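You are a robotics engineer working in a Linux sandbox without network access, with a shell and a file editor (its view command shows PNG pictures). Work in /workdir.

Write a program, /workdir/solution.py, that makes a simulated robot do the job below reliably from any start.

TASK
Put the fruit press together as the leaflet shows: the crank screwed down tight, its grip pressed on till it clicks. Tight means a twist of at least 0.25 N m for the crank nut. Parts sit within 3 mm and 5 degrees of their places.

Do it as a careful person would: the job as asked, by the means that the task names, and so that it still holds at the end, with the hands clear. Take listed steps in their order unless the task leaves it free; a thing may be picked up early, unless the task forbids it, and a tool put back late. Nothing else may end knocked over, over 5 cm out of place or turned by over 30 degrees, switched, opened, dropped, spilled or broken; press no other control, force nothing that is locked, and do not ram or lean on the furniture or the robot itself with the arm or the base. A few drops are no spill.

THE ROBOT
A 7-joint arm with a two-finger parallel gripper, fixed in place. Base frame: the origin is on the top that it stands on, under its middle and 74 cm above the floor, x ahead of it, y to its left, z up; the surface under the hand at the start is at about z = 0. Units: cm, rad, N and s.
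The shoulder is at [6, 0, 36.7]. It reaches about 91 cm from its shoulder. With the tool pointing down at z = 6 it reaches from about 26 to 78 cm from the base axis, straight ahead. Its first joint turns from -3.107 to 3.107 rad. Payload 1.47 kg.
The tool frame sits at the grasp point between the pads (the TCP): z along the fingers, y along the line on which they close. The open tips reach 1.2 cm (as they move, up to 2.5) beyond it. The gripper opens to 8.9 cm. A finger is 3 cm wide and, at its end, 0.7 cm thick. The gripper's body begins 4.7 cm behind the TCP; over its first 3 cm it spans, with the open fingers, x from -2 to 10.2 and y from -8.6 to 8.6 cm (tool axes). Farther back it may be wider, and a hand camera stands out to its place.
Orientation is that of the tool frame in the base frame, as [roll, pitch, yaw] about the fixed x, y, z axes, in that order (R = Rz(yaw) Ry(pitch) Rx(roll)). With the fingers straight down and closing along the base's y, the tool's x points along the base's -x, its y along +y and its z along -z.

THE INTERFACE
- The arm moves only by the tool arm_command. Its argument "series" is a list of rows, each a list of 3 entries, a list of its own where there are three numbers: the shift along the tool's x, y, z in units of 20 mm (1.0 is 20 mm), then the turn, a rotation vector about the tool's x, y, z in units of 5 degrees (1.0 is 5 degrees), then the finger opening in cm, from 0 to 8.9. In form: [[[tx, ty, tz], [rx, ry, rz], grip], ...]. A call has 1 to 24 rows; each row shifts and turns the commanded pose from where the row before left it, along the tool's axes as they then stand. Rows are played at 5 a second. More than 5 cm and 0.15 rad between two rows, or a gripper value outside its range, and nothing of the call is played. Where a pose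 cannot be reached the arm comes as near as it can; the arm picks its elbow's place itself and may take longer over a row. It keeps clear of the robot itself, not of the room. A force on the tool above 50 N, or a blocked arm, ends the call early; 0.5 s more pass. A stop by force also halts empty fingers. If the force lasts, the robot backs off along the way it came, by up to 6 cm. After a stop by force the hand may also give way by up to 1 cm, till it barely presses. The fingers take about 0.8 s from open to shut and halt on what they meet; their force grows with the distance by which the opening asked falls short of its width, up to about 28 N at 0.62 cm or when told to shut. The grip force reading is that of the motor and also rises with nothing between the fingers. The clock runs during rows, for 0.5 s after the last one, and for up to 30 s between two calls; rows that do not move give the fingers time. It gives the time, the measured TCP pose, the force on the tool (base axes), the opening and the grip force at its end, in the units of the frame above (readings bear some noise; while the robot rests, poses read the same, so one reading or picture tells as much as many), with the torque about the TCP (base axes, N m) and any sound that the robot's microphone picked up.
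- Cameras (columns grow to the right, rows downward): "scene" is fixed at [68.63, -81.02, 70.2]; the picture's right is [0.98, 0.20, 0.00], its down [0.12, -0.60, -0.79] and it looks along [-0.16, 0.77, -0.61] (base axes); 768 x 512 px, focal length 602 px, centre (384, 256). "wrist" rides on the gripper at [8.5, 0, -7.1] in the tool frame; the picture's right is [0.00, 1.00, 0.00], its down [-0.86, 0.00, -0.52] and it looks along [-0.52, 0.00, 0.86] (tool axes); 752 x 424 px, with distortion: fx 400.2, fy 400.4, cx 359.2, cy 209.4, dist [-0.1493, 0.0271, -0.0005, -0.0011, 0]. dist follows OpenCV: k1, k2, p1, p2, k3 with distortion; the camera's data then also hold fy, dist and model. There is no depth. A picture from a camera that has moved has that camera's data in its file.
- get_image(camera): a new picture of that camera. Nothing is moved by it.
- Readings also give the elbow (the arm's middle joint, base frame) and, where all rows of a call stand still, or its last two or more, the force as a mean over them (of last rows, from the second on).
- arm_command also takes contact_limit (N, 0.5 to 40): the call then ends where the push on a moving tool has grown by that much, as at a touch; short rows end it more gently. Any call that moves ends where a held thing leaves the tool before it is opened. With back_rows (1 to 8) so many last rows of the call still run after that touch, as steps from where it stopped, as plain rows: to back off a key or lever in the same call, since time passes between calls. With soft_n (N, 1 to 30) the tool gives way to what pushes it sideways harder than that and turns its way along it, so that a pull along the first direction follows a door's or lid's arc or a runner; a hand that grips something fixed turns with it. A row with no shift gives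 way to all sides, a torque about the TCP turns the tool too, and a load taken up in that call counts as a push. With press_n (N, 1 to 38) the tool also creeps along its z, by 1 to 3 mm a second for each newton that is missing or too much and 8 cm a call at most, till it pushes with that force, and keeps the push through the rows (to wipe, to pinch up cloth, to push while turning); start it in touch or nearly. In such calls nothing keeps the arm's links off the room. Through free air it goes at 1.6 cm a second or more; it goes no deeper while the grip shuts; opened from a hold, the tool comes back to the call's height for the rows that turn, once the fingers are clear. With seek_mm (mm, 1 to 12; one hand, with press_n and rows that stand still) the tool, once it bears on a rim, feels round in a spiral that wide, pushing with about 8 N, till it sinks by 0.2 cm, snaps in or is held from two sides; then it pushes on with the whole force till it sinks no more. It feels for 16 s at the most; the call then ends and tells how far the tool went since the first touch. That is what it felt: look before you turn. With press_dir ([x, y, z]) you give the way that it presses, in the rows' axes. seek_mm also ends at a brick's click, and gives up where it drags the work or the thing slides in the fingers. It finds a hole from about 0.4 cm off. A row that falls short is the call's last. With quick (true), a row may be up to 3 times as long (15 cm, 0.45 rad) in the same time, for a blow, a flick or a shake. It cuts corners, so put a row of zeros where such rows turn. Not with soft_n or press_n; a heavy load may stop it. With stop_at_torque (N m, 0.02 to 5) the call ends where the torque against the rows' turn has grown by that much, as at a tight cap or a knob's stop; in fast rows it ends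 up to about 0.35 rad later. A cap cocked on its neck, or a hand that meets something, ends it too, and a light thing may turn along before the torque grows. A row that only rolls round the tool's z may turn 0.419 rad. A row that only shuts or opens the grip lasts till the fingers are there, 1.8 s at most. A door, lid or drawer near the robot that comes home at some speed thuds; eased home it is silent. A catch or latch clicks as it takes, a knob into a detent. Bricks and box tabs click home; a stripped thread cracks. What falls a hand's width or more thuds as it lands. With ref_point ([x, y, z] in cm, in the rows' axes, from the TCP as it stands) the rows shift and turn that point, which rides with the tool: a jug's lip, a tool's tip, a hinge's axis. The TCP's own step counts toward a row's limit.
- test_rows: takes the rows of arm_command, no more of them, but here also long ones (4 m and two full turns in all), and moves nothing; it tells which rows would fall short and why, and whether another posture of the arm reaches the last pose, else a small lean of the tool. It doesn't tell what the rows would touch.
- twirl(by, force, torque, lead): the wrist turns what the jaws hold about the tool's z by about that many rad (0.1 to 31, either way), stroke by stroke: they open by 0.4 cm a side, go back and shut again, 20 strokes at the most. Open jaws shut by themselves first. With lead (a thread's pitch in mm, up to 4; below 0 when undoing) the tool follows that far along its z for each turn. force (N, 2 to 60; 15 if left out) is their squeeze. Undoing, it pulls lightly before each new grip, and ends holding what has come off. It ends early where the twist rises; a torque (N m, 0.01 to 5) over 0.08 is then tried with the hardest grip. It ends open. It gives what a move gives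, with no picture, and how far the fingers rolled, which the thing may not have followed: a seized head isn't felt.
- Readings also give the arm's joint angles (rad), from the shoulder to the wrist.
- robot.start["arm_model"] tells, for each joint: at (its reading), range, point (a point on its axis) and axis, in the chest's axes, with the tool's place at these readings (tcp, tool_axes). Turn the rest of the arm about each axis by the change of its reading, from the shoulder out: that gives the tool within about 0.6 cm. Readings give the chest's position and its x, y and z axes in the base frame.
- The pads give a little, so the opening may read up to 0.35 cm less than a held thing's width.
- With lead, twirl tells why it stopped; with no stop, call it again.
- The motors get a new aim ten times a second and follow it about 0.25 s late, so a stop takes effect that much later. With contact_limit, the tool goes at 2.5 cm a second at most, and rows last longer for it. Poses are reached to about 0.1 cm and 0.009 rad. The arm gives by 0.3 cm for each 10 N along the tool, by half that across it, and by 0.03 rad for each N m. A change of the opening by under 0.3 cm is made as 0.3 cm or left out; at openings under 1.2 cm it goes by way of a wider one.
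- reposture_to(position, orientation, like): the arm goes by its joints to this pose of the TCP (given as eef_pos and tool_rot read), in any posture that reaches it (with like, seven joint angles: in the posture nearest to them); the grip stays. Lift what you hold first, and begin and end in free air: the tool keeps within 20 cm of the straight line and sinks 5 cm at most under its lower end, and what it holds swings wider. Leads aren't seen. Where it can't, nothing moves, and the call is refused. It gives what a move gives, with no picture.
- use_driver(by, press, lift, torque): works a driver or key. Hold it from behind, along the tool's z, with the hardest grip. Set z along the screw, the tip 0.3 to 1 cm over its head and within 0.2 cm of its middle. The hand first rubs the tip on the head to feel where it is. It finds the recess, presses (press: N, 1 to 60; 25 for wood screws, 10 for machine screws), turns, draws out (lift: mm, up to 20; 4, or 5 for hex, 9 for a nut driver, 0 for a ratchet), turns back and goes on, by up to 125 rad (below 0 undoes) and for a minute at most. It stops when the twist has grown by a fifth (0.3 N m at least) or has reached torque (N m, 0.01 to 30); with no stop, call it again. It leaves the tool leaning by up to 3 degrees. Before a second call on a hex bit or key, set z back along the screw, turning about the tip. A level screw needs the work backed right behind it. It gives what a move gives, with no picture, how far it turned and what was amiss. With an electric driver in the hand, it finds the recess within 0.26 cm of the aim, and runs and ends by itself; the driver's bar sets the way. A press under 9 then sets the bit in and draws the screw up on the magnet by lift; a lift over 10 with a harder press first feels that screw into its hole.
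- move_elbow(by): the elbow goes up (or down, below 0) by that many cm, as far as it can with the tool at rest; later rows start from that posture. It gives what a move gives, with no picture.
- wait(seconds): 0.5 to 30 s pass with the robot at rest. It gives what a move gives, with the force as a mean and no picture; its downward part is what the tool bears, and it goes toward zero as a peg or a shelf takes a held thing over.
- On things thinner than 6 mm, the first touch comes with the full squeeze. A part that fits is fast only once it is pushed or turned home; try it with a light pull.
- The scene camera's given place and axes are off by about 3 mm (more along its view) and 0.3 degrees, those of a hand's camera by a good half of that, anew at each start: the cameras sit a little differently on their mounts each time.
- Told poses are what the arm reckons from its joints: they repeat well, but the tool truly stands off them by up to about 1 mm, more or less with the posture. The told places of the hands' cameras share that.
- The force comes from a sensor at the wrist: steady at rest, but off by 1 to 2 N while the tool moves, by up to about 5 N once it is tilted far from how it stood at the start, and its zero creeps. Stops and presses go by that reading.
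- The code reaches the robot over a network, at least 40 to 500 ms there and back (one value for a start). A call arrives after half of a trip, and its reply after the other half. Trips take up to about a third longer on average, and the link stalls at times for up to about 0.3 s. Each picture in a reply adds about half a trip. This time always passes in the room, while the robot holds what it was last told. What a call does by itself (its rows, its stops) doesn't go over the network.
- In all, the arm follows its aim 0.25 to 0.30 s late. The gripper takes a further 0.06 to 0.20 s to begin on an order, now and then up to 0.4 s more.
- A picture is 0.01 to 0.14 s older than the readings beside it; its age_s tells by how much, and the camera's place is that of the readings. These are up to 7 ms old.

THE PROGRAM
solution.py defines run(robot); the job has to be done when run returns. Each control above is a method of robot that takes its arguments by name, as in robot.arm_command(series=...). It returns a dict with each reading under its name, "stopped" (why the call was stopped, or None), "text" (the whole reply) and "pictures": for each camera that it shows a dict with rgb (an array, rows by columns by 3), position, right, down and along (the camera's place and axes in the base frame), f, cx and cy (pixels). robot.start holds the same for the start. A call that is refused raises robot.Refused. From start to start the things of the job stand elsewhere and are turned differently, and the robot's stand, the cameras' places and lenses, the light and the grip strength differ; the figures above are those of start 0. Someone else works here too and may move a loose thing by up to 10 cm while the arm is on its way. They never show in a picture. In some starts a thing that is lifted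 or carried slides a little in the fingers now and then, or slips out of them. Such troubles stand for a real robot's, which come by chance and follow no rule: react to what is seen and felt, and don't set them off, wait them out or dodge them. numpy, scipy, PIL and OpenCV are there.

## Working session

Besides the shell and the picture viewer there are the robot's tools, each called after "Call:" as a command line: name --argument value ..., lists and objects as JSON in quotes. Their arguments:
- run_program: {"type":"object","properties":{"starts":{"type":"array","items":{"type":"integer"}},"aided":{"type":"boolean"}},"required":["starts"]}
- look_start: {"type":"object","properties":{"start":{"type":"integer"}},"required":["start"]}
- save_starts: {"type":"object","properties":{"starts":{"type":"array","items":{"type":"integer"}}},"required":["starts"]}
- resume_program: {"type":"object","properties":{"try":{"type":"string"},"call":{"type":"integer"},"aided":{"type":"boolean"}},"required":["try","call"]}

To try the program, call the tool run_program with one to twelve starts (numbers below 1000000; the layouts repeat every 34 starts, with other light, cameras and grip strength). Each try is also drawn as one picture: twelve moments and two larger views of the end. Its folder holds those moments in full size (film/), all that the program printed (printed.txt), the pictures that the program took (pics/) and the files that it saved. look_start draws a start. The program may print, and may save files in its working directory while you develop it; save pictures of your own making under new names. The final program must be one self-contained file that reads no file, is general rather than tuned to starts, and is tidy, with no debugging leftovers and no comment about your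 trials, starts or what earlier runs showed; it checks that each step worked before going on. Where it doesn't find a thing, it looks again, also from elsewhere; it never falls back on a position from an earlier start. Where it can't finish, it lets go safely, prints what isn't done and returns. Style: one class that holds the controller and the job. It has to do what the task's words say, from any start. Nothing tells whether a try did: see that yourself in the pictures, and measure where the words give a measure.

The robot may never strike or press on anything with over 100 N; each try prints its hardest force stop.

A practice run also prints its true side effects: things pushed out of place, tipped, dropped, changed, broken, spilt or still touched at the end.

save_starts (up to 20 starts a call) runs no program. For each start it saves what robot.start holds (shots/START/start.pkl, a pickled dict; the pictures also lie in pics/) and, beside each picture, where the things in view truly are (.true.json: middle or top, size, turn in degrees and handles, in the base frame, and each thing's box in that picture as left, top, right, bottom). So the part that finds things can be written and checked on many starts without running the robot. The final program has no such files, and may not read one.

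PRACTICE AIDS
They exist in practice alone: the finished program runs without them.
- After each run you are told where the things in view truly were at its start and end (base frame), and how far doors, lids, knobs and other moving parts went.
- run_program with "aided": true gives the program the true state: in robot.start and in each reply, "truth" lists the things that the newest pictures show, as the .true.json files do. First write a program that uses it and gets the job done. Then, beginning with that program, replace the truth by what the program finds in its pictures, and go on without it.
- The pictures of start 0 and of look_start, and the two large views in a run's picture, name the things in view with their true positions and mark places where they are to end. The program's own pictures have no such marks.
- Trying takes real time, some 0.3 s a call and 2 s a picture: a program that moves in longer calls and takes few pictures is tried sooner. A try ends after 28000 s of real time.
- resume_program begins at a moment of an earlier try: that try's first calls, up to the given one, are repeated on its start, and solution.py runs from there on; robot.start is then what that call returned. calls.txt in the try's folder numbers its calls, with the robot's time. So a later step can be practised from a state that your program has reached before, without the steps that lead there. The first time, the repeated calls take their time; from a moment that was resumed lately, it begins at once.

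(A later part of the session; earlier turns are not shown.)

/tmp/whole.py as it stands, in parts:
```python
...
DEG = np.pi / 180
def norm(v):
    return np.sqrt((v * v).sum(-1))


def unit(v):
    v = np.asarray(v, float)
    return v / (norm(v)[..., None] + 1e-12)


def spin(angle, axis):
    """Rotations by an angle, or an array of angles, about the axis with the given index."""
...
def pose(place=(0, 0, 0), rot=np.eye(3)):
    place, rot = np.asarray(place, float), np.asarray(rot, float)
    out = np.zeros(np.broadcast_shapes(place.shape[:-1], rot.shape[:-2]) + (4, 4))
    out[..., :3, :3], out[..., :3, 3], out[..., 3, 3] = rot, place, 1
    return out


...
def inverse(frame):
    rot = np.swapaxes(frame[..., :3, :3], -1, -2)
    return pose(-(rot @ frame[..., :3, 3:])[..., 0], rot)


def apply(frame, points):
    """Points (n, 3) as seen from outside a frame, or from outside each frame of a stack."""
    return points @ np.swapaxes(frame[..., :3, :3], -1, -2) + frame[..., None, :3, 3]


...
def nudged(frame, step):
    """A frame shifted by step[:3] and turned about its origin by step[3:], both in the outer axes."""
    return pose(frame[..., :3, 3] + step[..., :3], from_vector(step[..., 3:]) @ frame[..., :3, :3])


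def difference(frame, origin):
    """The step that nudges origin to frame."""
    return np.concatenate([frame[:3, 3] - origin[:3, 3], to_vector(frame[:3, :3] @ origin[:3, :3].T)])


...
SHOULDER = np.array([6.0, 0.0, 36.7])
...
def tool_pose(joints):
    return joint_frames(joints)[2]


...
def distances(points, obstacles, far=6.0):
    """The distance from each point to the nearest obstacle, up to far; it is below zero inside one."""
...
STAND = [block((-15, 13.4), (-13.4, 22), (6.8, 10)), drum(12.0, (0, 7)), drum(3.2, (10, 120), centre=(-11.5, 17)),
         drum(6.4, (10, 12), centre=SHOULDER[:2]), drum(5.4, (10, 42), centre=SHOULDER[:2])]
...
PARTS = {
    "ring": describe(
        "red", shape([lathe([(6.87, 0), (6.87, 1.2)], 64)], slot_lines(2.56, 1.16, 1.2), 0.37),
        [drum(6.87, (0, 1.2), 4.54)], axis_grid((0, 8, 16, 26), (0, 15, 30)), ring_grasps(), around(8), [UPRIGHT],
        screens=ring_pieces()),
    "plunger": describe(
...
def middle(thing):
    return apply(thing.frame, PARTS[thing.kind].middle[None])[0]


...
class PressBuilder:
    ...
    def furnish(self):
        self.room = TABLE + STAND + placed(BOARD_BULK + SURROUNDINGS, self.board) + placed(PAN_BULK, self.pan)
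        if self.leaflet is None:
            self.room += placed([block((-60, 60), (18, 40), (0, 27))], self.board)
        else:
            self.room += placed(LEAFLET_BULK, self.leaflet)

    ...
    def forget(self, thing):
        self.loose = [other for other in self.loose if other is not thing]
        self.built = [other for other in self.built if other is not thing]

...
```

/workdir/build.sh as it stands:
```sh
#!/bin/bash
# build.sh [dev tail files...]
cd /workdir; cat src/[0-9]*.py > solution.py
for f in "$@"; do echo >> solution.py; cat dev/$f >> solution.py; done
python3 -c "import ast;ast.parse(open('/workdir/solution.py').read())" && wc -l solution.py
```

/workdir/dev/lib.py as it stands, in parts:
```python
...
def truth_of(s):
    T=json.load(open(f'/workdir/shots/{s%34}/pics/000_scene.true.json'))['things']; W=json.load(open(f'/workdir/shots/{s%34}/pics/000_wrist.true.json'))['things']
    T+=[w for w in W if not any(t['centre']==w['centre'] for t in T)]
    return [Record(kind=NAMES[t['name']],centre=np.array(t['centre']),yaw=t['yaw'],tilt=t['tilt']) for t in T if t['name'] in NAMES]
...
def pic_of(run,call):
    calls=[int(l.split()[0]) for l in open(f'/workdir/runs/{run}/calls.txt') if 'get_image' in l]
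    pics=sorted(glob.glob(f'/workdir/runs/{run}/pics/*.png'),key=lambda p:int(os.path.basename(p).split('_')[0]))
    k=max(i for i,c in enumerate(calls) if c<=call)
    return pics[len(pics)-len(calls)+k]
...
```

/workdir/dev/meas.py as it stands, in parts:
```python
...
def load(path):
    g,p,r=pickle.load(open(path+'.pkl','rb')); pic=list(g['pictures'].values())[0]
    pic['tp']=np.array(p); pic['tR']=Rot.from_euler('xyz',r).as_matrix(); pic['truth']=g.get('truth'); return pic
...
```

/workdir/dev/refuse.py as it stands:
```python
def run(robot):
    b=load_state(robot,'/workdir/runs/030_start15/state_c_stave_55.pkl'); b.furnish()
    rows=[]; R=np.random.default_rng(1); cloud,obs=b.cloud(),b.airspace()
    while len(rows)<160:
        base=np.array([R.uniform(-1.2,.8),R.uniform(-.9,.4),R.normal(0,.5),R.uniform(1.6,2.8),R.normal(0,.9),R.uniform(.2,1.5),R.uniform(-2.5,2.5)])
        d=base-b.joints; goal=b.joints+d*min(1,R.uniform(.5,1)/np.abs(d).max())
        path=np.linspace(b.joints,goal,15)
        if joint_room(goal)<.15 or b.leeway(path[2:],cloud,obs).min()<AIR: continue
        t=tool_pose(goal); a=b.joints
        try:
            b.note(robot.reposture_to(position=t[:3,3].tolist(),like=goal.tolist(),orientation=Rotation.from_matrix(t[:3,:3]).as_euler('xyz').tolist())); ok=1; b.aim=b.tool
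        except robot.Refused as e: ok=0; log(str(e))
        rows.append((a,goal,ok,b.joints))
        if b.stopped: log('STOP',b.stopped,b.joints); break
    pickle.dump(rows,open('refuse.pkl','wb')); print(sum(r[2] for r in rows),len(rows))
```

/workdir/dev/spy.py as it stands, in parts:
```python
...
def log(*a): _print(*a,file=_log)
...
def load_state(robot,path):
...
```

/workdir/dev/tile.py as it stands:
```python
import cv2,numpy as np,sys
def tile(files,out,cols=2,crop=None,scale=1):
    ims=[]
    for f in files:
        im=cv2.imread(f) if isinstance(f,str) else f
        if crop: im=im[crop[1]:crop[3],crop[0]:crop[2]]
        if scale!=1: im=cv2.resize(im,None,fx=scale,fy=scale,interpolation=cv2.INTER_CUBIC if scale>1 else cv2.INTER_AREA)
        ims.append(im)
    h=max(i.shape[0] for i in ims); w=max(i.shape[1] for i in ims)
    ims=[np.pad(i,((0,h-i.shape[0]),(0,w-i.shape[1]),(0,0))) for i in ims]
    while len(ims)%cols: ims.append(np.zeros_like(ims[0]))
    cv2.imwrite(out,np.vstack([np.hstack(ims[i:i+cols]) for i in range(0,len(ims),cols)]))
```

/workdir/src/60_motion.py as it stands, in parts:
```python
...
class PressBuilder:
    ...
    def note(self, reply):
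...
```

Call:
resume_program --try "030_start15" --call 76

```text
start 15: the program ran to its end; ended at 155 s after 7 calls; force stops 0; side effects: fp stave6 is still touched; picture: runs/032_start15/film.png
truly, at the start (base frame, cm): oak stave middle [26.9, 14.5, 3.6], turned 17.0 degrees; oak stave middle [39.0, 8.3, 1.9], turned 51.0 degrees; oak stave middle [28.7, 18.5, 1.9], turned -148.0 degrees; oak stave middle [39.7, 23.8, 5.3], turned -171.0 degrees; oak stave middle [26.3, 6.1, 1.9], turned -119.0 degrees; oak stave middle [33.5, -1.4, 1.9], turned 78.0 degrees; oak stave middle [30.4, 25.0, 6.7], turned -110.0 degrees; oak stave middle [55.0, 13.6, 5.3], turned -123.0 degrees; slotted ring middle [61.7, -40.1, 2.0], turned 137.0 degrees; pressing plunger middle [82.9, -28.0, 7.0], turned -51.0 degrees; spacer block middle [74.0, -48.9, 2.9], turned -67.0 degrees; thrust washer middle [23.3, -10.1, 0.4], turned 73.0 degrees; crank nut middle [68.7, -17.2, 2.7], turned 31.0 degrees; crank grip middle [36.8, -8.3, 2.6], turned -104.0 degrees; press pan middle [48.6, -15.1, 11.1], turned -45.0 degrees; fruit press board middle [51.3, -12.4, 1.6], turned -45.0 degrees
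truly, at the end (base frame, cm): oak stave middle [26.9, 14.5, 3.6], turned 17.0 degrees; oak stave middle [39.0, 8.3, 1.9], turned 51.0 degrees; oak stave middle [28.7, 18.5, 1.9], turned -148.0 degrees; oak stave middle [39.7, 23.8, 5.3], turned -171.0 degrees; oak stave middle [26.3, 6.1, 1.9], turned -119.0 degrees; oak stave middle [33.5, -1.4, 1.9], turned 78.0 degrees; oak stave middle [65.6, -3.9, 58.3], turned -166.0 degrees; oak stave middle [55.0, 13.6, 5.3], turned -123.0 degrees; slotted ring middle [61.7, -40.1, 2.0], turned 137.0 degrees; pressing plunger middle [82.9, -28.0, 7.0], turned -51.0 degrees; spacer block middle [74.0, -48.9, 2.9], turned -67.0 degrees; thrust washer middle [23.3, -10.1, 0.4], turned 73.0 degrees; crank nut middle [68.7, -17.2, 2.7], turned 31.0 degrees; crank grip middle [36.8, -8.3, 2.6], turned -104.0 degrees
```

```bash
cd /workdir && cat runs/032_start15/log.txt | cut -c1-250
```

```text
[ 0.81 -0.1  -0.21  2.33 -2.83 -0.65  2.27] [[ 0.3   0.95  0.11 30.19]
 [ 0.89 -0.32  0.32 24.22]
 [ 0.34  0.   -0.94 26.5 ]
 [ 0.    0.    0.    1.  ]]
[-0.37 -0.35  0.14  2.47  0.2   0.69 -0.37] [[ 0.94  0.    0.34 48.66]
 [ 0.   -1.    0.   -8.69]
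 [ 0.34  0.   -0.94 34.07]
 [ 0.    0.    0.    1.  ]]
[[-0.37 -0.35  0.14  2.47  0.2   0.69 -0.37]]
[[-0.37 -0.35  0.14  2.47  0.2   0.69 -0.37]]
[[-0.37 -0.35  0.14  2.47  0.2   0.69 -0.37]]
[[-0.37 -0.35  0.14  2.47  0.2   0.69 -0.37]]
   refused 1 reposture_to it found no way there; [ 0.53 -0.16 -0.14  2.35 -2.11 -0.32  1.64] [ 0.22 -0.23 -0.04  2.4  -1.32  0.02  0.95]
   refused 2 reposture_to it found no way there; [-0.98 -0.36  1.01  2.2  -1.96 -0.32  1.77] [-0.78 -0.36  0.72  2.29 -1.24  0.02  1.06]
   refused 3 reposture_to it found no way there; [-1.42 -0.67  1.11  2.05 -1.89 -0.42  1.97] [-1.07 -0.57  0.78  2.19 -1.19 -0.05  1.19]
 TRAVEL FAILED 4 [-1.5  -0.8   0.94  1.96 -1.81 -0.4   2.04] [-0.37 -0.35  0.14  2.47  0.2   0.69 -0.37] 
False [-1.5  -0.8   0.94  1.96 -1.81 -0.4   2.04]
```

```bash
cd /workdir && sed -i 's/R.normal(0,.9),R.uniform(.2,1.5)/R.normal(0,1.3),R.uniform(-.8,.8)/; s/<160/<260/; s/R.uniform(.5,1)\/np/R.uniform(.5,1.8)\/np/' dev/refuse.py && ./build.sh spy.py refuse.py
```

```text
2431 solution.py
```

Call:
resume_program --try "030_start15" --call 55

```text
start 15: the program ran to its end; ended at 703 s after 260 calls; force stops 0; side effects: none; picture: runs/033_start15/film.png
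truly, at the start (base frame, cm): oak stave middle [26.9, 14.5, 3.6], turned 17.0 degrees; oak stave middle [39.0, 8.3, 1.9], turned 51.0 degrees; oak stave middle [28.7, 18.5, 1.9], turned -148.0 degrees; oak stave middle [39.7, 23.8, 5.3], turned -171.0 degrees; oak stave middle [26.3, 6.1, 1.9], turned -119.0 degrees; oak stave middle [33.5, -1.4, 1.9], turned 78.0 degrees; oak stave middle [30.4, 25.0, 6.7], turned -110.0 degrees; oak stave middle [55.0, 13.6, 5.3], turned -123.0 degrees; slotted ring middle [61.7, -40.1, 2.0], turned 137.0 degrees; pressing plunger middle [82.9, -28.0, 7.0], turned -51.0 degrees; spacer block middle [74.0, -48.9, 2.9], turned -67.0 degrees; thrust washer middle [23.3, -10.1, 0.4], turned 73.0 degrees; crank nut middle [68.7, -17.2, 2.7], turned 31.0 degrees; crank grip middle [36.8, -8.3, 2.6], turned -104.0 degrees; press pan middle [48.6, -15.1, 11.1], turned -45.0 degrees; fruit press board middle [51.3, -12.4, 1.6], turned -45.0 degrees
truly, at the end (base frame, cm): oak stave middle [26.9, 14.5, 3.6], turned 17.0 degrees; oak stave middle [39.0, 8.3, 1.9], turned 51.0 degrees; oak stave middle [28.7, 18.5, 1.9], turned -148.0 degrees; oak stave middle [39.7, 23.8, 5.3], turned -171.0 degrees; oak stave middle [26.3, 6.1, 1.9], turned -119.0 degrees; oak stave middle [33.5, -1.4, 1.9], turned 78.0 degrees; oak stave middle [30.4, 25.0, 6.7], turned -110.0 degrees; oak stave middle [55.0, 13.6, 5.3], turned -123.0 degrees; slotted ring middle [61.7, -40.1, 2.0], turned 137.0 degrees; pressing plunger middle [82.9, -28.0, 7.0], turned -51.0 degrees; spacer block middle [74.0, -48.9, 2.9], turned -67.0 degrees; thrust washer middle [23.3, -10.1, 0.4], turned 73.0 degrees; crank nut middle [68.7, -17.2, 2.7], turned 31.0 degrees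; crank grip middle [36.8, -8.3, 2.6], turned -104.0 degrees
260 260
```

```bash
cd /workdir && cat > /tmp/a.py <<'E'
exec(open('/workdir/dev/lib.py').read())
rows=pickle.load(open('runs/033_start15/refuse.pkl','rb'))
def feat(a,g):
    T=tool_pose(np.linspace(a,g,20))[:,:3,3]; d=unit(T[-1]-T[0]); off=T-T[0]; off=norm(off-(off@d)[:,None]*d).max()
    return off,min(T[0,2],T[-1,2])-T[:,2].min()
for a,g,ok,e in rows:
    if not ok: print('REF',a,g,'%.1f %.1f'%feat(a,g))
print()
for a,g,ok,e in rows:
    if ok and np.abs(e-g).max()>.2: print('off',g,e)
print(sorted(round(abs(g[5]),2) for a,g,ok,e in rows if ok)[:40])
E
python3 /tmp/a.py | cut -c1-160 | head -70
```

```text
off [-0.207  0.107 -0.265  2.356  0.009 -0.269  0.652] [-0.377  0.105 -0.049  2.353  0.206 -0.271  0.475]
off [-1.014  0.352  0.02   2.005  0.036 -0.181 -0.804] [-1.011  0.353  0.058  1.995  0.267 -0.175 -1.018]
off [-0.904  0.164  0.076  2.053  0.887 -0.248 -0.878] [-0.813  0.154 -0.051  2.093  0.679 -0.239 -0.67 ]
off [-0.297 -0.105 -0.218  2.29  -0.455 -0.207 -0.791] [-0.361 -0.096 -0.195  2.262 -0.674 -0.206 -0.592]
off [-0.546  0.179  0.2    2.297 -0.623 -0.187  0.281] [-0.581  0.175  0.281  2.328 -0.363 -0.194  0.042]
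off [-0.978 -0.09   0.172  2.232  1.217 -0.175 -1.325] [-0.899 -0.101  0.075  2.285  0.977 -0.182 -1.103]
off [-0.77  -0.076  0.241  2.321 -0.519 -0.178 -1.634] [-0.618 -0.079  0.175  2.349 -0.07  -0.182 -2.042]
off [-0.866  0.014  0.377  2.491 -1.544 -0.505 -0.253] [-0.611  0.007  0.122  2.499 -1.531 -0.506 -0.269]
off [-0.739 -0.302  0.014  2.68   0.291 -0.213 -0.793] [-0.796 -0.305  0.016  2.688  0.068 -0.209 -0.607]
off [-0.268  0.057  0.403  2.471 -0.584 -0.194 -1.938] [-0.042  0.063  0.134  2.431 -0.843 -0.194 -1.698]
off [-0.314 -0.016  0.593  2.374 -0.492  0.194  0.793] [-0.089 -0.014  0.367  2.372 -0.504  0.195  0.805]
off [ 0.322 -0.094  0.437  2.428 -0.083 -0.145 -0.285] [ 0.372 -0.091  0.342  2.417 -0.316 -0.141 -0.087]
off [-0.183  0.103  0.378  1.895 -0.101 -0.292  1.009] [-0.007  0.099  0.154  1.881 -0.288 -0.288  1.203]
off [-0.057  0.063 -0.491  1.95   0.041 -0.261 -1.561] [-0.236  0.061 -0.29   1.944  0.124 -0.258 -1.653]
off [-0.496  0.14  -0.437  2.502  0.403 -0.214 -0.384] [-0.286  0.154 -0.757  2.52  -0.108 -0.215  0.065]
off [ 0.27   0.192 -0.608  2.265 -0.147 -0.243 -0.069] [ 0.117  0.176 -0.389  2.265  0.161 -0.246 -0.367]
[np.float64(0.0), np.float64(0.0), np.float64(0.01), np.float64(0.01), np.float64(0.01), np.float64(0.01), np.float64(0.02), np.float64(0.02), np.float64(0.02),
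```

```bash
cd /workdir && cat > dev/refuse2.py <<'E'
def run(robot):
    b=load_state(robot,'/workdir/runs/030_start15/state_c_stave_55.pkl'); b.furnish()
    def to(goal):
        goal=np.array(goal); t=tool_pose(goal); a=b.joints
        T=tool_pose(np.linspace(a,goal,20))[:,:3,3]; d=unit(T[-1]-T[0]); off=T-T[0]; off=norm(off-(off@d)[:,None]*d).max()
        try: b.note(robot.reposture_to(position=t[:3,3].tolist(),like=goal.tolist(),orientation=Rotation.from_matrix(t[:3,:3]).as_euler('xyz').tolist())); ok=1
        except robot.Refused as e: ok=0
        log(ok,a,goal,b.joints,'off %.1f sink %.1f'%(off,min(T[0,2],T[-1,2])-T[:,2].min()),t[:3,3],t[:3,2]); return ok
    A=np.array([0.53,-0.16,-0.14,2.35,-2.11,-0.32,1.64]); B=np.array([0.22,-0.23,-0.04,2.4,-1.32,0.02,0.95]); C=np.array([-0.37,-0.35,0.14,2.47,0.2,0.69,-0.37])
    to(A)
    for g in (B,B+.1*np.eye(7)[5],B-.1*np.eye(7)[5],(A+B)/2,A+(B-A)*.25,(B+C)/2,C):
        if to(g): to(A)
E
./build.sh spy.py refuse2.py
```

```text
2428 solution.py
```

Call:
resume_program --try "030_start15" --call 76

```text
start 15: the program ran to its end; ended at 154 s after 10 calls; force stops 0; side effects: fp stave6 is still touched; picture: runs/034_start15/film.png
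truly, at the start (base frame, cm): oak stave middle [26.9, 14.5, 3.6], turned 17.0 degrees; oak stave middle [39.0, 8.3, 1.9], turned 51.0 degrees; oak stave middle [28.7, 18.5, 1.9], turned -148.0 degrees; oak stave middle [39.7, 23.8, 5.3], turned -171.0 degrees; oak stave middle [26.3, 6.1, 1.9], turned -119.0 degrees; oak stave middle [33.5, -1.4, 1.9], turned 78.0 degrees; oak stave middle [30.4, 25.0, 6.7], turned -110.0 degrees; oak stave middle [55.0, 13.6, 5.3], turned -123.0 degrees; slotted ring middle [61.7, -40.1, 2.0], turned 137.0 degrees; pressing plunger middle [82.9, -28.0, 7.0], turned -51.0 degrees; spacer block middle [74.0, -48.9, 2.9], turned -67.0 degrees; thrust washer middle [23.3, -10.1, 0.4], turned 73.0 degrees; crank nut middle [68.7, -17.2, 2.7], turned 31.0 degrees; crank grip middle [36.8, -8.3, 2.6], turned -104.0 degrees; press pan middle [48.6, -15.1, 11.1], turned -45.0 degrees; fruit press board middle [51.3, -12.4, 1.6], turned -45.0 degrees
truly, at the end (base frame, cm): oak stave middle [26.9, 14.5, 3.6], turned 17.0 degrees; oak stave middle [39.0, 8.3, 1.9], turned 51.0 degrees; oak stave middle [28.7, 18.5, 1.9], turned -148.0 degrees; oak stave middle [39.7, 23.8, 5.3], turned -171.0 degrees; oak stave middle [26.3, 6.1, 1.9], turned -119.0 degrees; oak stave middle [33.5, -1.4, 1.9], turned 78.0 degrees; oak stave middle [45.4, 31.4, 30.7], turned -123.0 degrees; oak stave middle [55.0, 13.6, 5.3], turned -123.0 degrees; slotted ring middle [61.7, -40.1, 2.0], turned 137.0 degrees; pressing plunger middle [82.9, -28.0, 7.0], turned -51.0 degrees; spacer block middle [74.0, -48.9, 2.9], turned -67.0 degrees; thrust washer middle [23.3, -10.1, 0.4], turned 73.0 degrees; crank nut middle [68.7, -17.2, 2.7], turned 31.0 degrees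; crank grip middle [36.8, -8.3, 2.6], turned -104.0 degrees
```

```bash
cd /workdir && cat runs/034_start15/log.txt | sed 's/  */ /g' | cut -c1-250
```

```text
1 [ 0.81 -0.1 -0.21 2.33 -2.83 -0.65 2.27] [ 0.53 -0.16 -0.14 2.35 -2.11 -0.32 1.64] [ 0.5 -0.16 -0.11 2.35 -2.09 -0.33 1.61] off 2.4 sink 0.0 [43.19 29.32 34.64] [ 0.52 0.52 -0.68]
0 [ 0.5 -0.16 -0.11 2.35 -2.09 -0.33 1.61] [ 0.22 -0.23 -0.04 2.4 -1.32 0.02 0.95] [ 0.5 -0.16 -0.11 2.35 -2.09 -0.33 1.61] off 2.4 sink 0.0 [56.49 16.2 41.02] [ 0.81 0.13 -0.57]
0 [ 0.5 -0.16 -0.11 2.35 -2.09 -0.33 1.61] [ 0.22 -0.23 -0.04 2.4 -1.32 0.12 0.95] [ 0.5 -0.16 -0.11 2.35 -2.09 -0.33 1.61] off 3.0 sink 0.0 [57.06 13.84 40.15] [ 0.81 0.04 -0.59]
0 [ 0.5 -0.16 -0.11 2.35 -2.09 -0.33 1.61] [ 0.22 -0.23 -0.04 2.4 -1.32 -0.08 0.95] [ 0.5 -0.16 -0.11 2.35 -2.09 -0.33 1.61] off 2.0 sink 0.0 [55.73 18.46 42.01] [ 0.81 0.23 -0.55]
1 [ 0.5 -0.16 -0.11 2.35 -2.09 -0.33 1.61] [ 0.38 -0.2 -0.09 2.38 -1.71 -0.15 1.29] [ 0.4 -0.19 -0.1 2.36 -1.79 -0.14 1.37] off 0.6 sink 0.0 [50.99 24.79 38.74] [ 0.72 0.38 -0.58]
1 [ 0.4 -0.19 -0.1 2.36 -1.79 -0.14 1.37] [ 0.53 -0.16 -0.14 2.35 -2.11 -0.32 1.64] [ 0.47 -0.16 -0.08 2.36 -2.07 -0.33 1.6 ] off 0.6 sink 0.0 [43.19 29.32 34.64] [ 0.52 0.52 -0.68]
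1 [ 0.47 -0.16 -0.08 2.36 -2.07 -0.33 1.6 ] [ 0.45 -0.18 -0.12 2.36 -1.91 -0.23 1.47] [ 0.51 -0.17 -0.16 2.35 -1.96 -0.23 1.51] off 0.1 sink 0.0 [47.22 27.67 36.85] [ 0.63 0.47 -0.62]
1 [ 0.51 -0.17 -0.16 2.35 -1.96 -0.23 1.51] [ 0.53 -0.16 -0.14 2.35 -2.11 -0.32 1.64] [ 0.43 -0.16 -0.05 2.35 -2.09 -0.33 1.62] off 0.1 sink 0.0 [43.19 29.32 34.64] [ 0.52 0.52 -0.68]
0 [ 0.43 -0.16 -0.05 2.35 -2.09 -0.33 1.62] [-0.07 -0.29 0.05 2.44 -0.56 0.35 0.29] [ 0.43 -0.16 -0.05 2.35 -2.09 -0.33 1.62] off 8.4 sink 0.0 [56.56 -2.11 39.14] [ 0.62 -0.21 -0.75]
0 [ 0.43 -0.16 -0.05 2.35 -2.09 -0.33 1.62] [-0.37 -0.35 0.14 2.47 0.2 0.69 -0.37] [ 0.43 -0.16 -0.05 2.35 -2.09 -0.33 1.62] off 14.2 sink 0.0 [48.66 -8.49 33.83] [ 0.34 0. -0.94]
```

```bash
cd /workdir && sed -i 's/^    to(A)$/    log(b.travel(A,tool_pose(A))); to(A)/' dev/refuse2.py && ./build.sh spy.py refuse2.py
```

```text
2428 solution.py
```

Call:
resume_program --try "030_start15" --call 55

```text
start 15: the program ran to its end; ended at 135 s after 18 calls; force stops 0; side effects: none; picture: runs/035_start15/film.png
truly, at the start (base frame, cm): oak stave middle [26.9, 14.5, 3.6], turned 17.0 degrees; oak stave middle [39.0, 8.3, 1.9], turned 51.0 degrees; oak stave middle [28.7, 18.5, 1.9], turned -148.0 degrees; oak stave middle [39.7, 23.8, 5.3], turned -171.0 degrees; oak stave middle [26.3, 6.1, 1.9], turned -119.0 degrees; oak stave middle [33.5, -1.4, 1.9], turned 78.0 degrees; oak stave middle [30.4, 25.0, 6.7], turned -110.0 degrees; oak stave middle [55.0, 13.6, 5.3], turned -123.0 degrees; slotted ring middle [61.7, -40.1, 2.0], turned 137.0 degrees; pressing plunger middle [82.9, -28.0, 7.0], turned -51.0 degrees; spacer block middle [74.0, -48.9, 2.9], turned -67.0 degrees; thrust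 washer middle [23.3, -10.1, 0.4], turned 73.0 degrees; crank nut middle [68.7, -17.2, 2.7], turned 31.0 degrees; crank grip middle [36.8, -8.3, 2.6], turned -104.0 degrees; press pan middle [48.6, -15.1, 11.1], turned -45.0 degrees; fruit press board middle [51.3, -12.4, 1.6], turned -45.0 degrees
truly, at the end (base frame, cm): oak stave middle [26.9, 14.5, 3.6], turned 17.0 degrees; oak stave middle [39.0, 8.3, 1.9], turned 51.0 degrees; oak stave middle [28.7, 18.5, 1.9], turned -148.0 degrees; oak stave middle [39.7, 23.8, 5.3], turned -171.0 degrees; oak stave middle [26.3, 6.1, 1.9], turned -119.0 degrees; oak stave middle [33.5, -1.4, 1.9], turned 78.0 degrees; oak stave middle [30.4, 25.0, 6.7], turned -110.0 degrees; oak stave middle [55.0, 13.6, 5.3], turned -123.0 degrees; slotted ring middle [61.7, -40.1, 2.0], turned 137.0 degrees; pressing plunger middle [82.9, -28.0, 7.0], turned -51.0 degrees; spacer block middle [74.0, -48.9, 2.9], turned -67.0 degrees; thrust washer middle [23.3, -10.1, 0.4], turned 73.0 degrees; crank nut middle [68.7, -17.2, 2.7], turned 31.0 degrees; crank grip middle [36.8, -8.3, 2.6], turned -104.0 degrees
```

```bash
cd /workdir && cat runs/035_start15/log.txt | sed 's/  */ /g' | cut -c1-200; grep -B3 -A3 -h "refused" runs/030_start9/log.txt | cut -c1-130 | head -60
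```

```text
True
1 [ 0.48 -0.16 -0.1 2.36 -2.06 -0.33 1.59] [ 0.53 -0.16 -0.14 2.35 -2.11 -0.32 1.64] [ 0.49 -0.16 -0.11 2.37 -2.05 -0.32 1.58] off 0.0 sink 0.0 [43.19 29.32 34.64] [ 0.52 0.52 -0.68]
1 [ 0.49 -0.16 -0.11 2.37 -2.05 -0.32 1.58] [ 0.22 -0.23 -0.04 2.4 -1.32 0.02 0.95] [ 0.2 -0.23 -0.02 2.4 -1.31 0.01 0.95] off 2.3 sink 0.0 [56.49 16.2 41.02] [ 0.81 0.13 -0.57]
1 [ 0.2 -0.23 -0.02 2.4 -1.31 0.01 0.95] [ 0.53 -0.16 -0.14 2.35 -2.11 -0.32 1.64] [ 0.52 -0.16 -0.13 2.35 -2.12 -0.32 1.65] off 2.4 sink 0.0 [43.19 29.32 34.64] [ 0.52 0.52 -0.68]
1 [ 0.52 -0.16 -0.13 2.35 -2.12 -0.32 1.65] [ 0.22 -0.23 -0.04 2.4 -1.32 0.12 0.95] [ 0.23 -0.23 -0.04 2.4 -1.32 0.12 0.95] off 3.0 sink 0.0 [57.06 13.84 40.15] [ 0.81 0.04 -0.59]
1 [ 0.23 -0.23 -0.04 2.4 -1.32 0.12 0.95] [ 0.53 -0.16 -0.14 2.35 -2.11 -0.32 1.64] [ 0.46 -0.16 -0.07 2.35 -2.1 -0.33 1.64] off 3.0 sink 0.0 [43.19 29.32 34.64] [ 0.52 0.52 -0.68]
1 [ 0.46 -0.16 -0.07 2.35 -2.1 -0.33 1.64] [ 0.22 -0.23 -0.04 2.4 -1.32 -0.08 0.95] [ 0.17 -0.23 0. 2.39 -1.35 -0.09 0.98] off 2.0 sink 0.0 [55.73 18.46 42.01] [ 0.81 0.23 -0.55]
1 [ 0.17 -0.23 0. 2.39 -1.35 -0.09 0.98] [ 0.53 -0.16 -0.14 2.35 -2.11 -0.32 1.64] [ 0.48 -0.16 -0.1 2.37 -2.06 -0.32 1.58] off 1.9 sink 0.0 [43.19 29.32 34.64] [ 0.52 0.52 -0.68]
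1 [ 0.48 -0.16 -0.1 2.37 -2.06 -0.32 1.58] [ 0.38 -0.2 -0.09 2.38 -1.71 -0.15 1.29] [ 0.39 -0.19 -0.11 2.37 -1.75 -0.14 1.33] off 0.6 sink 0.0 [50.99 24.79 38.74] [ 0.72 0.38 -0.58]
1 [ 0.39 -0.19 -0.11 2.37 -1.75 -0.14 1.33] [ 0.53 -0.16 -0.14 2.35 -2.11 -0.32 1.64] [ 0.49 -0.16 -0.11 2.36 -2.07 -0.32 1.6 ] off 0.6 sink 0.0 [43.19 29.32 34.64] [ 0.52 0.52 -0.68]
1 [ 0.49 -0.16 -0.11 2.36 -2.07 -0.32 1.6 ] [ 0.45 -0.18 -0.12 2.36 -1.91 -0.23 1.47] [ 0.52 -0.17 -0.17 2.34 -1.99 -0.23 1.54] off 0.1 sink 0.0 [47.22 27.67 36.85] [ 0.63 0.47 -0.62]
1 [ 0.52 -0.17 -0.17 2.34 -1.99 -0.23 1.54] [ 0.53 -0.16 -0.14 2.35 -2.11 -0.32 1.64] [ 0.47 -0.16 -0.09 2.36 -2.06 -0.33 1.59] off 0.1 sink 0.0 [43.19 29.32 34.64] [ 0.52 0.52 -0.68]
1 [ 0.47 -0.16 -0.09 2.36 -2.06 -0.33 1.59] [-0.07 -0.29 0.05 2.44 -0.56 0.35 0.29] [-0.07 -0.29 0.05 2.44 -0.56 0.36 0.29] off 8.2 sink 0.0 [56.56 -2.11 39.14] [ 0.62 -0.21 -0.75]
1 [-0.07 -0.29 0.05 2.44 -0.56 0.36 0.29] [ 0.53 -0.16 -0.14 2.35 -2.11 -0.32 1.64] [ 0.46 -0.16 -0.07 2.35 -2.09 -0.33 1.62] off 8.4 sink 0.0 [43.19 29.32 34.64] [ 0.52 0.52 -0.68]
1 [ 0.46 -0.16 -0.07 2.35 -2.09 -0.33 1.62] [-0.37 -0.35 0.14 2.47 0.2 0.69 -0.37] [-0.34 -0.35 0.11 2.47 0.19 0.69 -0.37] off 14.1 sink 0.0 [48.66 -8.49 33.83] [ 0.34 0. -0.94]
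1 [-0.34 -0.35 0.11 2.47 0.19 0.69 -0.37] [ 0.53 -0.16 -0.14 2.35 -2.11 -0.32 1.64] [ 0.45 -0.16 -0.07 2.35 -2.09 -0.33 1.62] off 14.1 sink 0.0 [43.19 29.32 34.64] [ 0.52 0.52 -0.68]
  close_on(arr, 3.30) -> True [calls 140-142 pic 33 cpu 0] 
  measure_held() -> True [calls 145-145 pic 34 cpu 0] q0.99 w3.31 moved [-0.    0.02  0.09] [-0.14  0.91  0.09]
 take(plan(stave g61 w3.3 c4.0 tilt 27/60 open 5.5/5.5)) -> True [calls 134-145 pic 34 cpu 0] 
   refused 145 reposture_to it found no way there; nothing moved
  measure_held(rec) -> True [calls 151-150 pic 35 cpu 0] q0.99 w3.31 moved [-0.  0.  0.] [-0.  0. -0.]
   press [-0.   -0.    0.04] share 0.06 found 0.96
  measure_held(rec) -> True [calls 154-153 pic 36 cpu 0] q0.93 w3.31 moved [ 0.  0. -0.] [0. 0. 0.]
--
  close_on(arr, 3.30) -> True [calls 269-271 pic 57 cpu 0] 
  measure_held() -> True [calls 274-274 pic 58 cpu 0] q0.86 w3.29 moved [ 0.09  0.   -0.03] [ 0.23 -0.14  0.27]
 take(plan(stave g80 w3.3 c3.3 tilt 30/50 open 4.7/5.5)) -> True [calls 265-274 pic 58 cpu 0] 
   refused 275 reposture_to it found no way there; nothing moved
   measure_held(rec) -> True [calls 279-278 pic 59 cpu 0] q0.92 w3.29 moved [-0.  0.  0.] [ 0.  0. -0.]
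    press [-0.08 -0.06 -0.03] share 0.60 found 0.96
   measure_held(rec) -> True [calls 282-281 pic 60 cpu 0] q0.90 w3.29 moved [ 0. -0.  0.] [-0.  0. -0.]
--
   seen_in True 1 [ 0.01 -0.07  0.04] [-0.1  -0.65  0.23] q0.96
 confirm(stave[-3.87 -3.87 10.17] t0 q0.96, arr) -> True [calls 322-322 pic 67 cpu 0] 
fit_part(stave, arr, 1.50) -> True [calls 251-322 pic 67 cpu 10] 
   refused 327 reposture_to it found no way there; nothing moved
 inspect([27.87 -6.54  1.83], 12, 25, 2) -> None [calls 323-329 pic 69 cpu 0] 
 plan_transfer(stave[-23.28  -2.08   1.93] t90 q0.93, arr) -> plan(stave g58 w3.3 c3.6 tilt 30/60 open 5.5/5.5) [calls 330-329 pic
  sight(stave[-23.28  -2.08   1.93] t90 q0.93) -> [ 0.09  0.11 -0.02] [calls 334-334 pic 70 cpu 0] 
--
  close_on(arr, 2.60) -> True [calls 652-654 pic 130 cpu 0] 
  measure_held() -> True [calls 657-657 pic 131 cpu 0] q0.94 w2.57 moved [ 0.03  0.01 -0.1 ] [ 0.07  2.3  -0.19]
 take(plan(grip g15 w2.6 c2.5 tilt 12/12 open 4.8/4.8)) -> True [calls 644-657 pic 131 cpu 0] 
   refused 658 reposture_to it found no way there; nothing moved
   measure_held(rec) -> True [calls 663-662 pic 132 cpu 0] q0.87 w2.57 moved [0. 0. 0.] [-0.  0. -0.]
   measure_held(rec) -> True [calls 666-665 pic 133 cpu 0] q0.89 w2.57 moved [ 0. -0.  0.] [-0.  0. -0.]
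  bring_over(arr, 0.80) -> visit(tilt 9 open 4.9) [calls 658-665 pic 133 cpu 1] 
--
  plan_slide(washer[-18.85 -20.26   0.46] t2 q0.83) -> None [calls 692-691 pic 139 cpu 3] 
 slide(washer[-18.85 -20.26   0.46] t2 q0.83) -> False [calls 692-691 pic 139 cpu 3] 
 put_aside() -> None [calls 692-691 pic 139 cpu 0] 
   refused 696 reposture_to it found no way there; nothing moved
   refused 697 reposture_to it found no way there; nothing moved
   refused 701 reposture_to it found no way there; nothing moved
 inspect([  9.67 -11.08   0.46], 14, 25, 3) -> None [calls 692-704 pic 142 cpu 0] 
  plan_slide(washer[-18.87 -20.34   0.5 ] t1 q0.82) -> None [calls 705-704 pic 142 cpu 3] 
 slide(washer[-18.87 -20.34   0.5 ] t1 q0.82) -> False [calls 705-704 pic 142 cpu 3] 
 put_aside() -> None [calls 705-704 pic 142 cpu 0] 
   refused 719 reposture_to it found no way there; nothing moved
   refused 720 reposture_to it found no way there; nothing moved
 inspect([  9.59 -11.06   0.5 ], 14, 25, 3) -> None [calls 705-722 pic 145 cpu 0] 
 plan_transfer(washer[-18.82 -20.28   0.49] t1 q0.83, arr) -> None [calls 723-722 pic 145 cpu 0] 
 plan_transfer(washer[-18.82 -20.28   0.49] t1 q0.83, arr) -> None [calls 723-722 pic 145 cpu 0] 
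--
  plan_slide(washer[-18.81 -20.28   0.48] t2 q0.84) -> None [calls 733-732 pic 148 cpu 3] 
 slide(washer[-18.81 -20.28   0.48] t2 q0.84) -> False [calls 733-732 pic 148 cpu 3] 
 put_aside() -> None [calls 733-732 pic 148 cpu 0] 
   refused 737 reposture_to it found no way there; nothing moved
   refused 741 reposture_to it found no way there; nothing moved
 inspect([  9.65 -11.12   0.48], 14, 25, 3) -> None [calls 733-744 pic 151 cpu 1] 
  plan_slide(washer[-18.86 -20.32   0.52] t1 q0.83) -> None [calls 745-744 pic 151 cpu 3] 
 slide(washer[-18.86 -20.32   0.52] t1 q0.83) -> False [calls 745-744 pic 151 cpu 3] 
 put_aside() -> None [calls 745-744 pic 151 cpu 0] 
   refused 760 reposture_to it found no way there; nothing moved
 inspect([  9.61 -11.07   0.53], 14, 25, 3) -> None [calls 745-762 pic 154 cpu 1] 
 plan_transfer(washer[-18.84 -20.27   0.48] t1 q0.82, arr) -> None [calls 763-762 pic 154 cpu 0] 
```

```bash
cd /workdir && python3 - <<'E'
s=open('/workdir/dev/refuse.py').read()
s=s.replace("b.furnish()\n","b.furnish(); b.opening=0.1\n    t=[t for t in b.loose if t.kind=='stave' and norm(apply(inverse(b.board),middle(t)[None])[0]-[-41.2,14.3,6.6])<2][0]; b.forget(t)\n    b.held=Record(kind='stave',in_hand=inverse(PARTS['stave'].grasps[129]),width=b.width,quality=0.)\n")
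s=s.replace("R.uniform(-.8,.8)","R.uniform(-.6,1.4)").replace("R.uniform(.5,1.8)","R.uniform(.3,1.4)").replace("<260","<200").replace("; log(str(e))","")
open('/workdir/dev/refuse.py','w').write(s)
E
./build.sh spy.py refuse.py
```

```text
2433 solution.py
```

Call:
resume_program --try "030_start15" --call 76

```text
start 15: the program ran to its end; ended at 530 s after 200 calls; force stops 0; side effects: fp stave6 is still touched; picture: runs/036_start15/film.png
truly, at the start (base frame, cm): oak stave middle [26.9, 14.5, 3.6], turned 17.0 degrees; oak stave middle [39.0, 8.3, 1.9], turned 51.0 degrees; oak stave middle [28.7, 18.5, 1.9], turned -148.0 degrees; oak stave middle [39.7, 23.8, 5.3], turned -171.0 degrees; oak stave middle [26.3, 6.1, 1.9], turned -119.0 degrees; oak stave middle [33.5, -1.4, 1.9], turned 78.0 degrees; oak stave middle [30.4, 25.0, 6.7], turned -110.0 degrees; oak stave middle [55.0, 13.6, 5.3], turned -123.0 degrees; slotted ring middle [61.7, -40.1, 2.0], turned 137.0 degrees; pressing plunger middle [82.9, -28.0, 7.0], turned -51.0 degrees; spacer block middle [74.0, -48.9, 2.9], turned -67.0 degrees; thrust washer middle [23.3, -10.1, 0.4], turned 73.0 degrees; crank nut middle [68.7, -17.2, 2.7], turned 31.0 degrees; crank grip middle [36.8, -8.3, 2.6], turned -104.0 degrees; press pan middle [48.6, -15.1, 11.1], turned -45.0 degrees; fruit press board middle [51.3, -12.4, 1.6], turned -45.0 degrees
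truly, at the end (base frame, cm): oak stave middle [39.0, 8.3, 1.9], turned 51.0 degrees; oak stave middle [39.7, 23.8, 5.3], turned -171.0 degrees; oak stave middle [26.3, 6.1, 1.9], turned -119.0 degrees; oak stave middle [33.5, -1.4, 1.9], turned 78.0 degrees; oak stave middle [54.6, -34.5, 34.4], turned -166.0 degrees; oak stave middle [55.0, 13.6, 5.3], turned -123.0 degrees; slotted ring middle [61.7, -40.1, 2.0], turned 137.0 degrees; pressing plunger middle [82.9, -28.0, 7.0], turned -51.0 degrees; spacer block middle [74.0, -48.9, 2.9], turned -67.0 degrees; thrust washer middle [23.3, -10.1, 0.4], turned 73.0 degrees; crank nut middle [68.7, -17.2, 2.7], turned 31.0 degrees; press pan middle [48.6, -15.1, 11.1], turned -45.0 degrees; fruit press board middle [51.3, -12.4, 1.6], turned -45.0 degrees
184 200
```

```bash
cd /workdir && cat > /tmp/a.py <<'E'
exec(open('/workdir/dev/lib.py').read())
rows=pickle.load(open('runs/036_start15/refuse.pkl','rb'))
F=[]
for a,g,ok,e in rows:
    P=tool_pose(np.linspace(a,g,21)); T=P[:,:3,3]; d=unit(T[-1]-T[0]); off=T-T[0]; off=norm(off-(off@d)[:,None]*d).max()
    up=P[:,2,:3]; w=difference(P[-1],P[0]); S=np.array([nudged(P[0],w*s) for s in np.linspace(0,1,21)])
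    ang=lambda u,v: np.arccos(np.clip((u*v).sum(-1),-1,1))/DEG
    tilt=ang(P[:,:3,2],-Z)
    F.append([ok,off,min(T[0,2],T[-1,2])-T[:,2].min(),ang(up[0],up[-1]),ang(up,S[:,2,:3]).max(),norm(w[3:])/DEG,norm(w[:3]),np.abs(g-a).max(),tilt.max()-max(tilt[0],tilt[-1]),abs(tilt[-1]-tilt[0]),ang(P[0,:3,2],P[-1,:3,2]),tilt[-1]])
F=np.array(F); print(len(F),F[:,0].mean())
for k,n in enumerate('off sink gravchange gravdev rot dist dj tiltover dtilt zchange tiltend'.split(),1):
    print(n.ljust(10),'ok',np.percentile(F[F[:,0]==1,k],[0,10,50,90,100]),'ref',np.percentile(F[F[:,0]==0,k],[0,10,50,90,100]))
E
python3 /tmp/a.py; cat runs/036_start15/log.txt | head -5
```

```text
200 0.92
off        ok [ 0.041  0.169  0.686  3.283 11.576] ref [0.649 0.865 2.717 5.482 9.73 ]
sink       ok [0.    0.    0.    0.    2.606] ref [0.    0.    0.    0.402 1.455]
gravchange ok [  2.476  10.969  27.577  58.978 108.62 ] ref [ 10.997  20.926  43.653  93.792 107.768]
gravdev    ok [ 0.034  0.275  1.085  4.466 13.586] ref [ 1.76   1.793  3.84  13.206 15.619]
rot        ok [  6.017  16.691  38.768  88.38  143.466] ref [ 21.742  34.31   63.334 105.161 116.951]
dist       ok [ 1.458  5.256 14.253 33.607 64.343] ref [ 9.54  13.719 21.881 41.753 56.934]
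dj         ok [0.306 0.356 0.594 1.153 1.398] ref [0.452 0.658 0.907 1.369 1.387]
tiltover   ok [0.    0.    0.    0.    0.135] ref [0.    0.    0.    1.299 1.928]
dtilt      ok [ 0.101  1.629 10.118 28.038 50.869] ref [ 0.176  1.42   9.432 26.902 33.731]
zchange    ok [ 2.641  6.291 16.431 39.083 88.51 ] ref [ 2.636  5.226 30.562 53.944 66.621]
tiltend    ok [12.27  25.404 44.469 64.566 86.833] ref [16.351 29.346 46.474 65.092 74.984]
```

```bash
cd /workdir && cat > /tmp/a.py <<'E'
exec(open('/workdir/dev/lib.py').read())
for s in range(34):
    j=json.load(open(f'shots/{s}/pics/000_scene.json')); T=json.load(open(f'shots/{s}/pics/000_scene.true.json'))['things']
    bd=[t for t in T if 'board' in t['name']][0]; B=pose([*bd['centre'][:2],0],spin(bd['yaw']*DEG,2))@pose([0,-2.5,0])
    on=lambda p: apply(inverse(B),np.array([p],float))[0]
    th=truth_of(s)
    near=[(t.kind[:2],on(t.centre).round(0).astype(int).tolist()) for t in th if distances(t.centre[None]*[1,1,0]+8*Z,STAND,20)[0]<7]
    far=[(t.kind[:2],int(norm((t.centre-SHOULDER)[:2]))) for t in th if norm((t.centre-SHOULDER)[:2])>72]
    back=[(t.kind[:2],on(t.centre).round(1).tolist()) for t in th if on(t.centre)[1]>17.5 and t.centre[2]<4]
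    print(s,'cam %.0f'%norm(np.array(j['position'])-SHOULDER),'sh',on(SHOULDER)[:2].round(0),int(bd['yaw']),len(th),'near',near,'far',far,'back',back)
E
python3 /tmp/a.py
```

```text
0 cam 108 sh [-26. -26.] -45 14 near [('gr', [-27, -8, 3])] far [('pl', 74)] back [('st', [-47.7, 22.8, 0.5])]
1 cam 98 sh [-26. -26.] -45 14 near [('wa', [-25, -13, 2])] far [('pl', 73)] back []
2 cam 98 sh [-26. -26.] -45 14 near [('gr', [-28, -7, 3])] far [('pl', 80)] back [('st', [-27.4, 18.8, 1.8]), ('st', [-33.0, 19.8, 1.5])]
3 cam 92 sh [ 10. -24.] -90 14 near [] far [] back [('st', [-30.0, 18.4, 1.9])]Traceback (most recent call last):
  File "/tmp/a.py", line 4, in <module>
    bd=[t for t in T if 'board' in t['name']][0]; B=pose([*bd['centre'][:2],0],spin(bd['yaw']*DEG,2))@pose([0,-2.5,0])
       ~~~~~~~~~~~~~~~~~~~~~~~~~~~~~~~~~~~~~~^^^
IndexError: list index out of range
```

```bash
cd /workdir && python3 - <<'E'
s=open('/tmp/a.py').read()
s=s.replace("bd=[t for t in T if 'board' in t['name']][0]; B=pose([*bd['centre'][:2],0],spin(bd['yaw']*DEG,2))@pose([0,-2.5,0])","""T+=json.load(open(f'shots/{s}/pics/000_wrist.true.json'))['things']
    bd=[t for t in T if 'pan' in t['name']][0]; B=pose([*bd['centre'][:2],0],spin(bd['yaw']*DEG,2))@pose([0,1.3,0])""")
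open('/tmp/a.py','w').write(s)
E
python3 /tmp/a.py; cp /tmp/a.py dev/t18.py
```

```text
0 cam 108 sh [-26. -26.] -45 14 near [('gr', [-27, -8, 3])] far [('pl', 74)] back [('st', [-47.7, 22.8, 0.5])]
1 cam 98 sh [-26. -26.] -45 14 near [('wa', [-25, -13, 2])] far [('pl', 73)] back []
2 cam 98 sh [-26. -26.] -45 14 near [('gr', [-28, -7, 3])] far [('pl', 80)] back [('st', [-27.4, 18.9, 1.8]), ('st', [-33.0, 19.8, 1.5])]
3 cam 92 sh [ 10. -24.] -90 14 near [] far [] back [('st', [-30.0, 18.4, 1.9])]Traceback (most recent call last):
  File "/tmp/a.py", line 5, in <module>
    bd=[t for t in T if 'pan' in t['name']][0]; B=pose([*bd['centre'][:2],0],spin(bd['yaw']*DEG,2))@pose([0,1.3,0])
       ~~~~~~~~~~~~~~~~~~~~~~~~~~~~~~~~~~~~^^^
IndexError: list index out of range
```

```bash
cd /workdir && awk '/=== STEP 8/{f=1} f' runs/030_start17/log.txt | head -48 | sed 's/  */ /g' | cut -c1-220
```

```text
=== STEP 8 call 674 clock 1219.8
put_aside() -> None [calls 675-674 pic 133 cpu 0] 
 inspect([ 29.36 -65.9 1.34], 12, 25, 3) -> None [calls 675-685 pic 136 cpu 0] 
 plan_transfer(nut[45.89 -0.62 1.41] t91 q0.70, arr) -> plan(nut g37 w1.1 c4.4 tilt 7/90 open 3.2/3.2) [calls 686-685 pic 136 cpu 2] 
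 sight(nut[45.89 -0.62 1.41] t91 q0.70) -> [-0.06 0.09 -0.08] [calls 689-689 pic 137 cpu 0] 
 close_on(arr, 1.05) -> True [calls 690-692 pic 137 cpu 0] 
 call 694 arm_command {} F [ 0.3 0. -0.4] M [-0.01 0.04 0.01] w 0.76 | None | ['heard: thud']
 measure_held() -> False [calls 695-695 pic 138 cpu 1] q0.00 w0.76 moved [0. 0. 0.] [0. 0. 0.]
 take(plan(nut g37 w1.1 c4.4 tilt 7/90 open 3.2/3.2)) -> False [calls 686-695 pic 138 cpu 1] 
 measure_held() -> False [calls 696-696 pic 139 cpu 1] q0.00 w0.76 moved [0. 0. 0.] [0. 0. 0.]
 call 697 reposture_to {} F [ 0.4 0. -0.2] M [-0.01 0.07 0.01] w 0.0 | the held thing left the tool; the commanded pose is now the measured one | []
 posture off 697 [-0.83 0.46 -0.04 1.57 0.22 1.11 1.52] [-1.24 0.85 -0.05 1.21 0.14 1. 2.12]
 TRAVEL FAILED 697 [-1.24 0.85 -0.05 1.21 0.14 1. 2.12] [ 0.97 -0.2 0.02 2.28 0. 1.06 -0.58] the held thing left the tool; the commanded pose i
 lay_down() -> None [calls 697-697 pic 139 cpu 0] 
 put_aside() -> None [calls 696-697 pic 139 cpu 1] 
 inspect([ 27.49 -65.58 2. ], 17, 31, 3) -> None [calls 698-706 pic 142 cpu 1] 
 inspect([ 21.96 -74.08 1.99], 17, 31, 3) -> None [calls 707-716 pic 145 cpu 2] 
 inspect([ 18.93 -85.98 1.42], 9, 24, 3) -> None [calls 717-725 pic 148 cpu 0] 
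 search(nut) -> None [calls 698-725 pic 148 cpu 3] 
 inspect([ 18.84 -86.22 1.19], 12, 25, 3) -> None [calls 726-735 pic 151 cpu 0] 
 plan_transfer(nut[ 66.09 -11.07 1.34] t90 q0.70, arr) -> None [calls 736-735 pic 151 cpu 0] 
 plan_transfer(nut[ 66.09 -11.07 1.34] t90 q0.70, arr) -> None [calls 736-735 pic 151 cpu 0] 
 plan_transfer(nut[ 66.09 -11.07 1.34] t90 q0.70, arr) -> None [calls 736-735 pic 151 cpu 0] 
 plan_slide(nut[ 66.09 -11.07 1.34] t90 q0.70) -> None [calls 736-735 pic 151 cpu 2] 
 slide(nut[ 66.09 -11.07 1.34] t90 q0.70) -> False [calls 736-735 pic 151 cpu 2] 
 put_aside() -> None [calls 736-735 pic 151 cpu 0] 
 inspect([ 18.86 -86.16 1.33], 14, 25, 3) -> None [calls 736-745 pic 154 cpu 0] 
 plan_transfer(nut[ 66.07 -11.07 1.33] t90 q0.70, arr) -> None [calls 746-745 pic 154 cpu 0] 
 plan_transfer(nut[ 66.07 -11.07 1.33] t90 q0.70, arr) -> None [calls 746-745 pic 154 cpu 0] 
 plan_transfer(nut[ 66.07 -11.07 1.33] t90 q0.70, arr) -> None [calls 746-745 pic 154 cpu 0] 
 plan_slide(nut[ 66.07 -11.07 1.33] t90 q0.70) -> None [calls 746-745 pic 154 cpu 2] 
 slide(nut[ 66.07 -11.07 1.33] t90 q0.70) -> False [calls 746-745 pic 154 cpu 2] 
 put_aside() -> None [calls 746-745 pic 154 cpu 0] 
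 inspect([ 18.86 -86.14 1.32], 14, 25, 3) -> None [calls 746-755 pic 157 cpu 0] 
 plan_slide(nut[ 66.09 -11.05 1.34] t90 q0.70) -> None [calls 756-755 pic 157 cpu 2] 
 slide(nut[ 66.09 -11.05 1.34] t90 q0.70) -> False [calls 756-755 pic 157 cpu 2] 
 put_aside() -> None [calls 756-755 pic 157 cpu 0] 
 inspect([ 18.88 -86.17 1.33], 14, 25, 3) -> None [calls 756-765 pic 160 cpu 0] 
 plan_transfer(nut[ 66.1 -11.06 1.27] t90 q0.70, arr) -> None [calls 766-765 pic 160 cpu 0] 
 plan_transfer(nut[ 66.1 -11.06 1.27] t90 q0.70, arr) -> None [calls 766-765 pic 160 cpu 0] 
 plan_transfer(nut[ 66.1 -11.06 1.27] t90 q0.70, arr) -> None [calls 766-765 pic 160 cpu 0] 
 plan_slide(nut[ 66.1 -11.06 1.27] t90 q0.70) -> None [calls 766-765 pic 160 cpu 2] 
 slide(nut[ 66.1 -11.06 1.27] t90 q0.70) -> False [calls 766-765 pic 160 cpu 2] 
 put_aside() -> None [calls 766-765 pic 160 cpu 0] 
 inspect([ 18.87 -86.17 1.26], 14, 25, 3) -> None [calls 766-775 pic 163 cpu 0] 
 plan_transfer(nut[ 66.11 -11.07 1.3 ] t90 q0.71, arr) -> None [calls 776-775 pic 163 cpu 0] 
 plan_transfer(nut[ 66.11 -11.07 1.3 ] t90 q0.71, arr) -> None [calls 776-775 pic 163 cpu 0] 
 plan_transfer(nut[ 66.11 -11.07 1.3 ] t90 q0.71, arr) -> None [calls 776-775 pic 163 cpu 0] 
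```

```bash
cd /workdir && python3 - <<'E'
exec(open('/workdir/dev/lib.py').read())
cv2.imwrite('/tmp/v.png',np.hstack([cv2.imread(pic_of('030_start17',c)) for c in (689,696)]))
E
```

```text
(no output)
```

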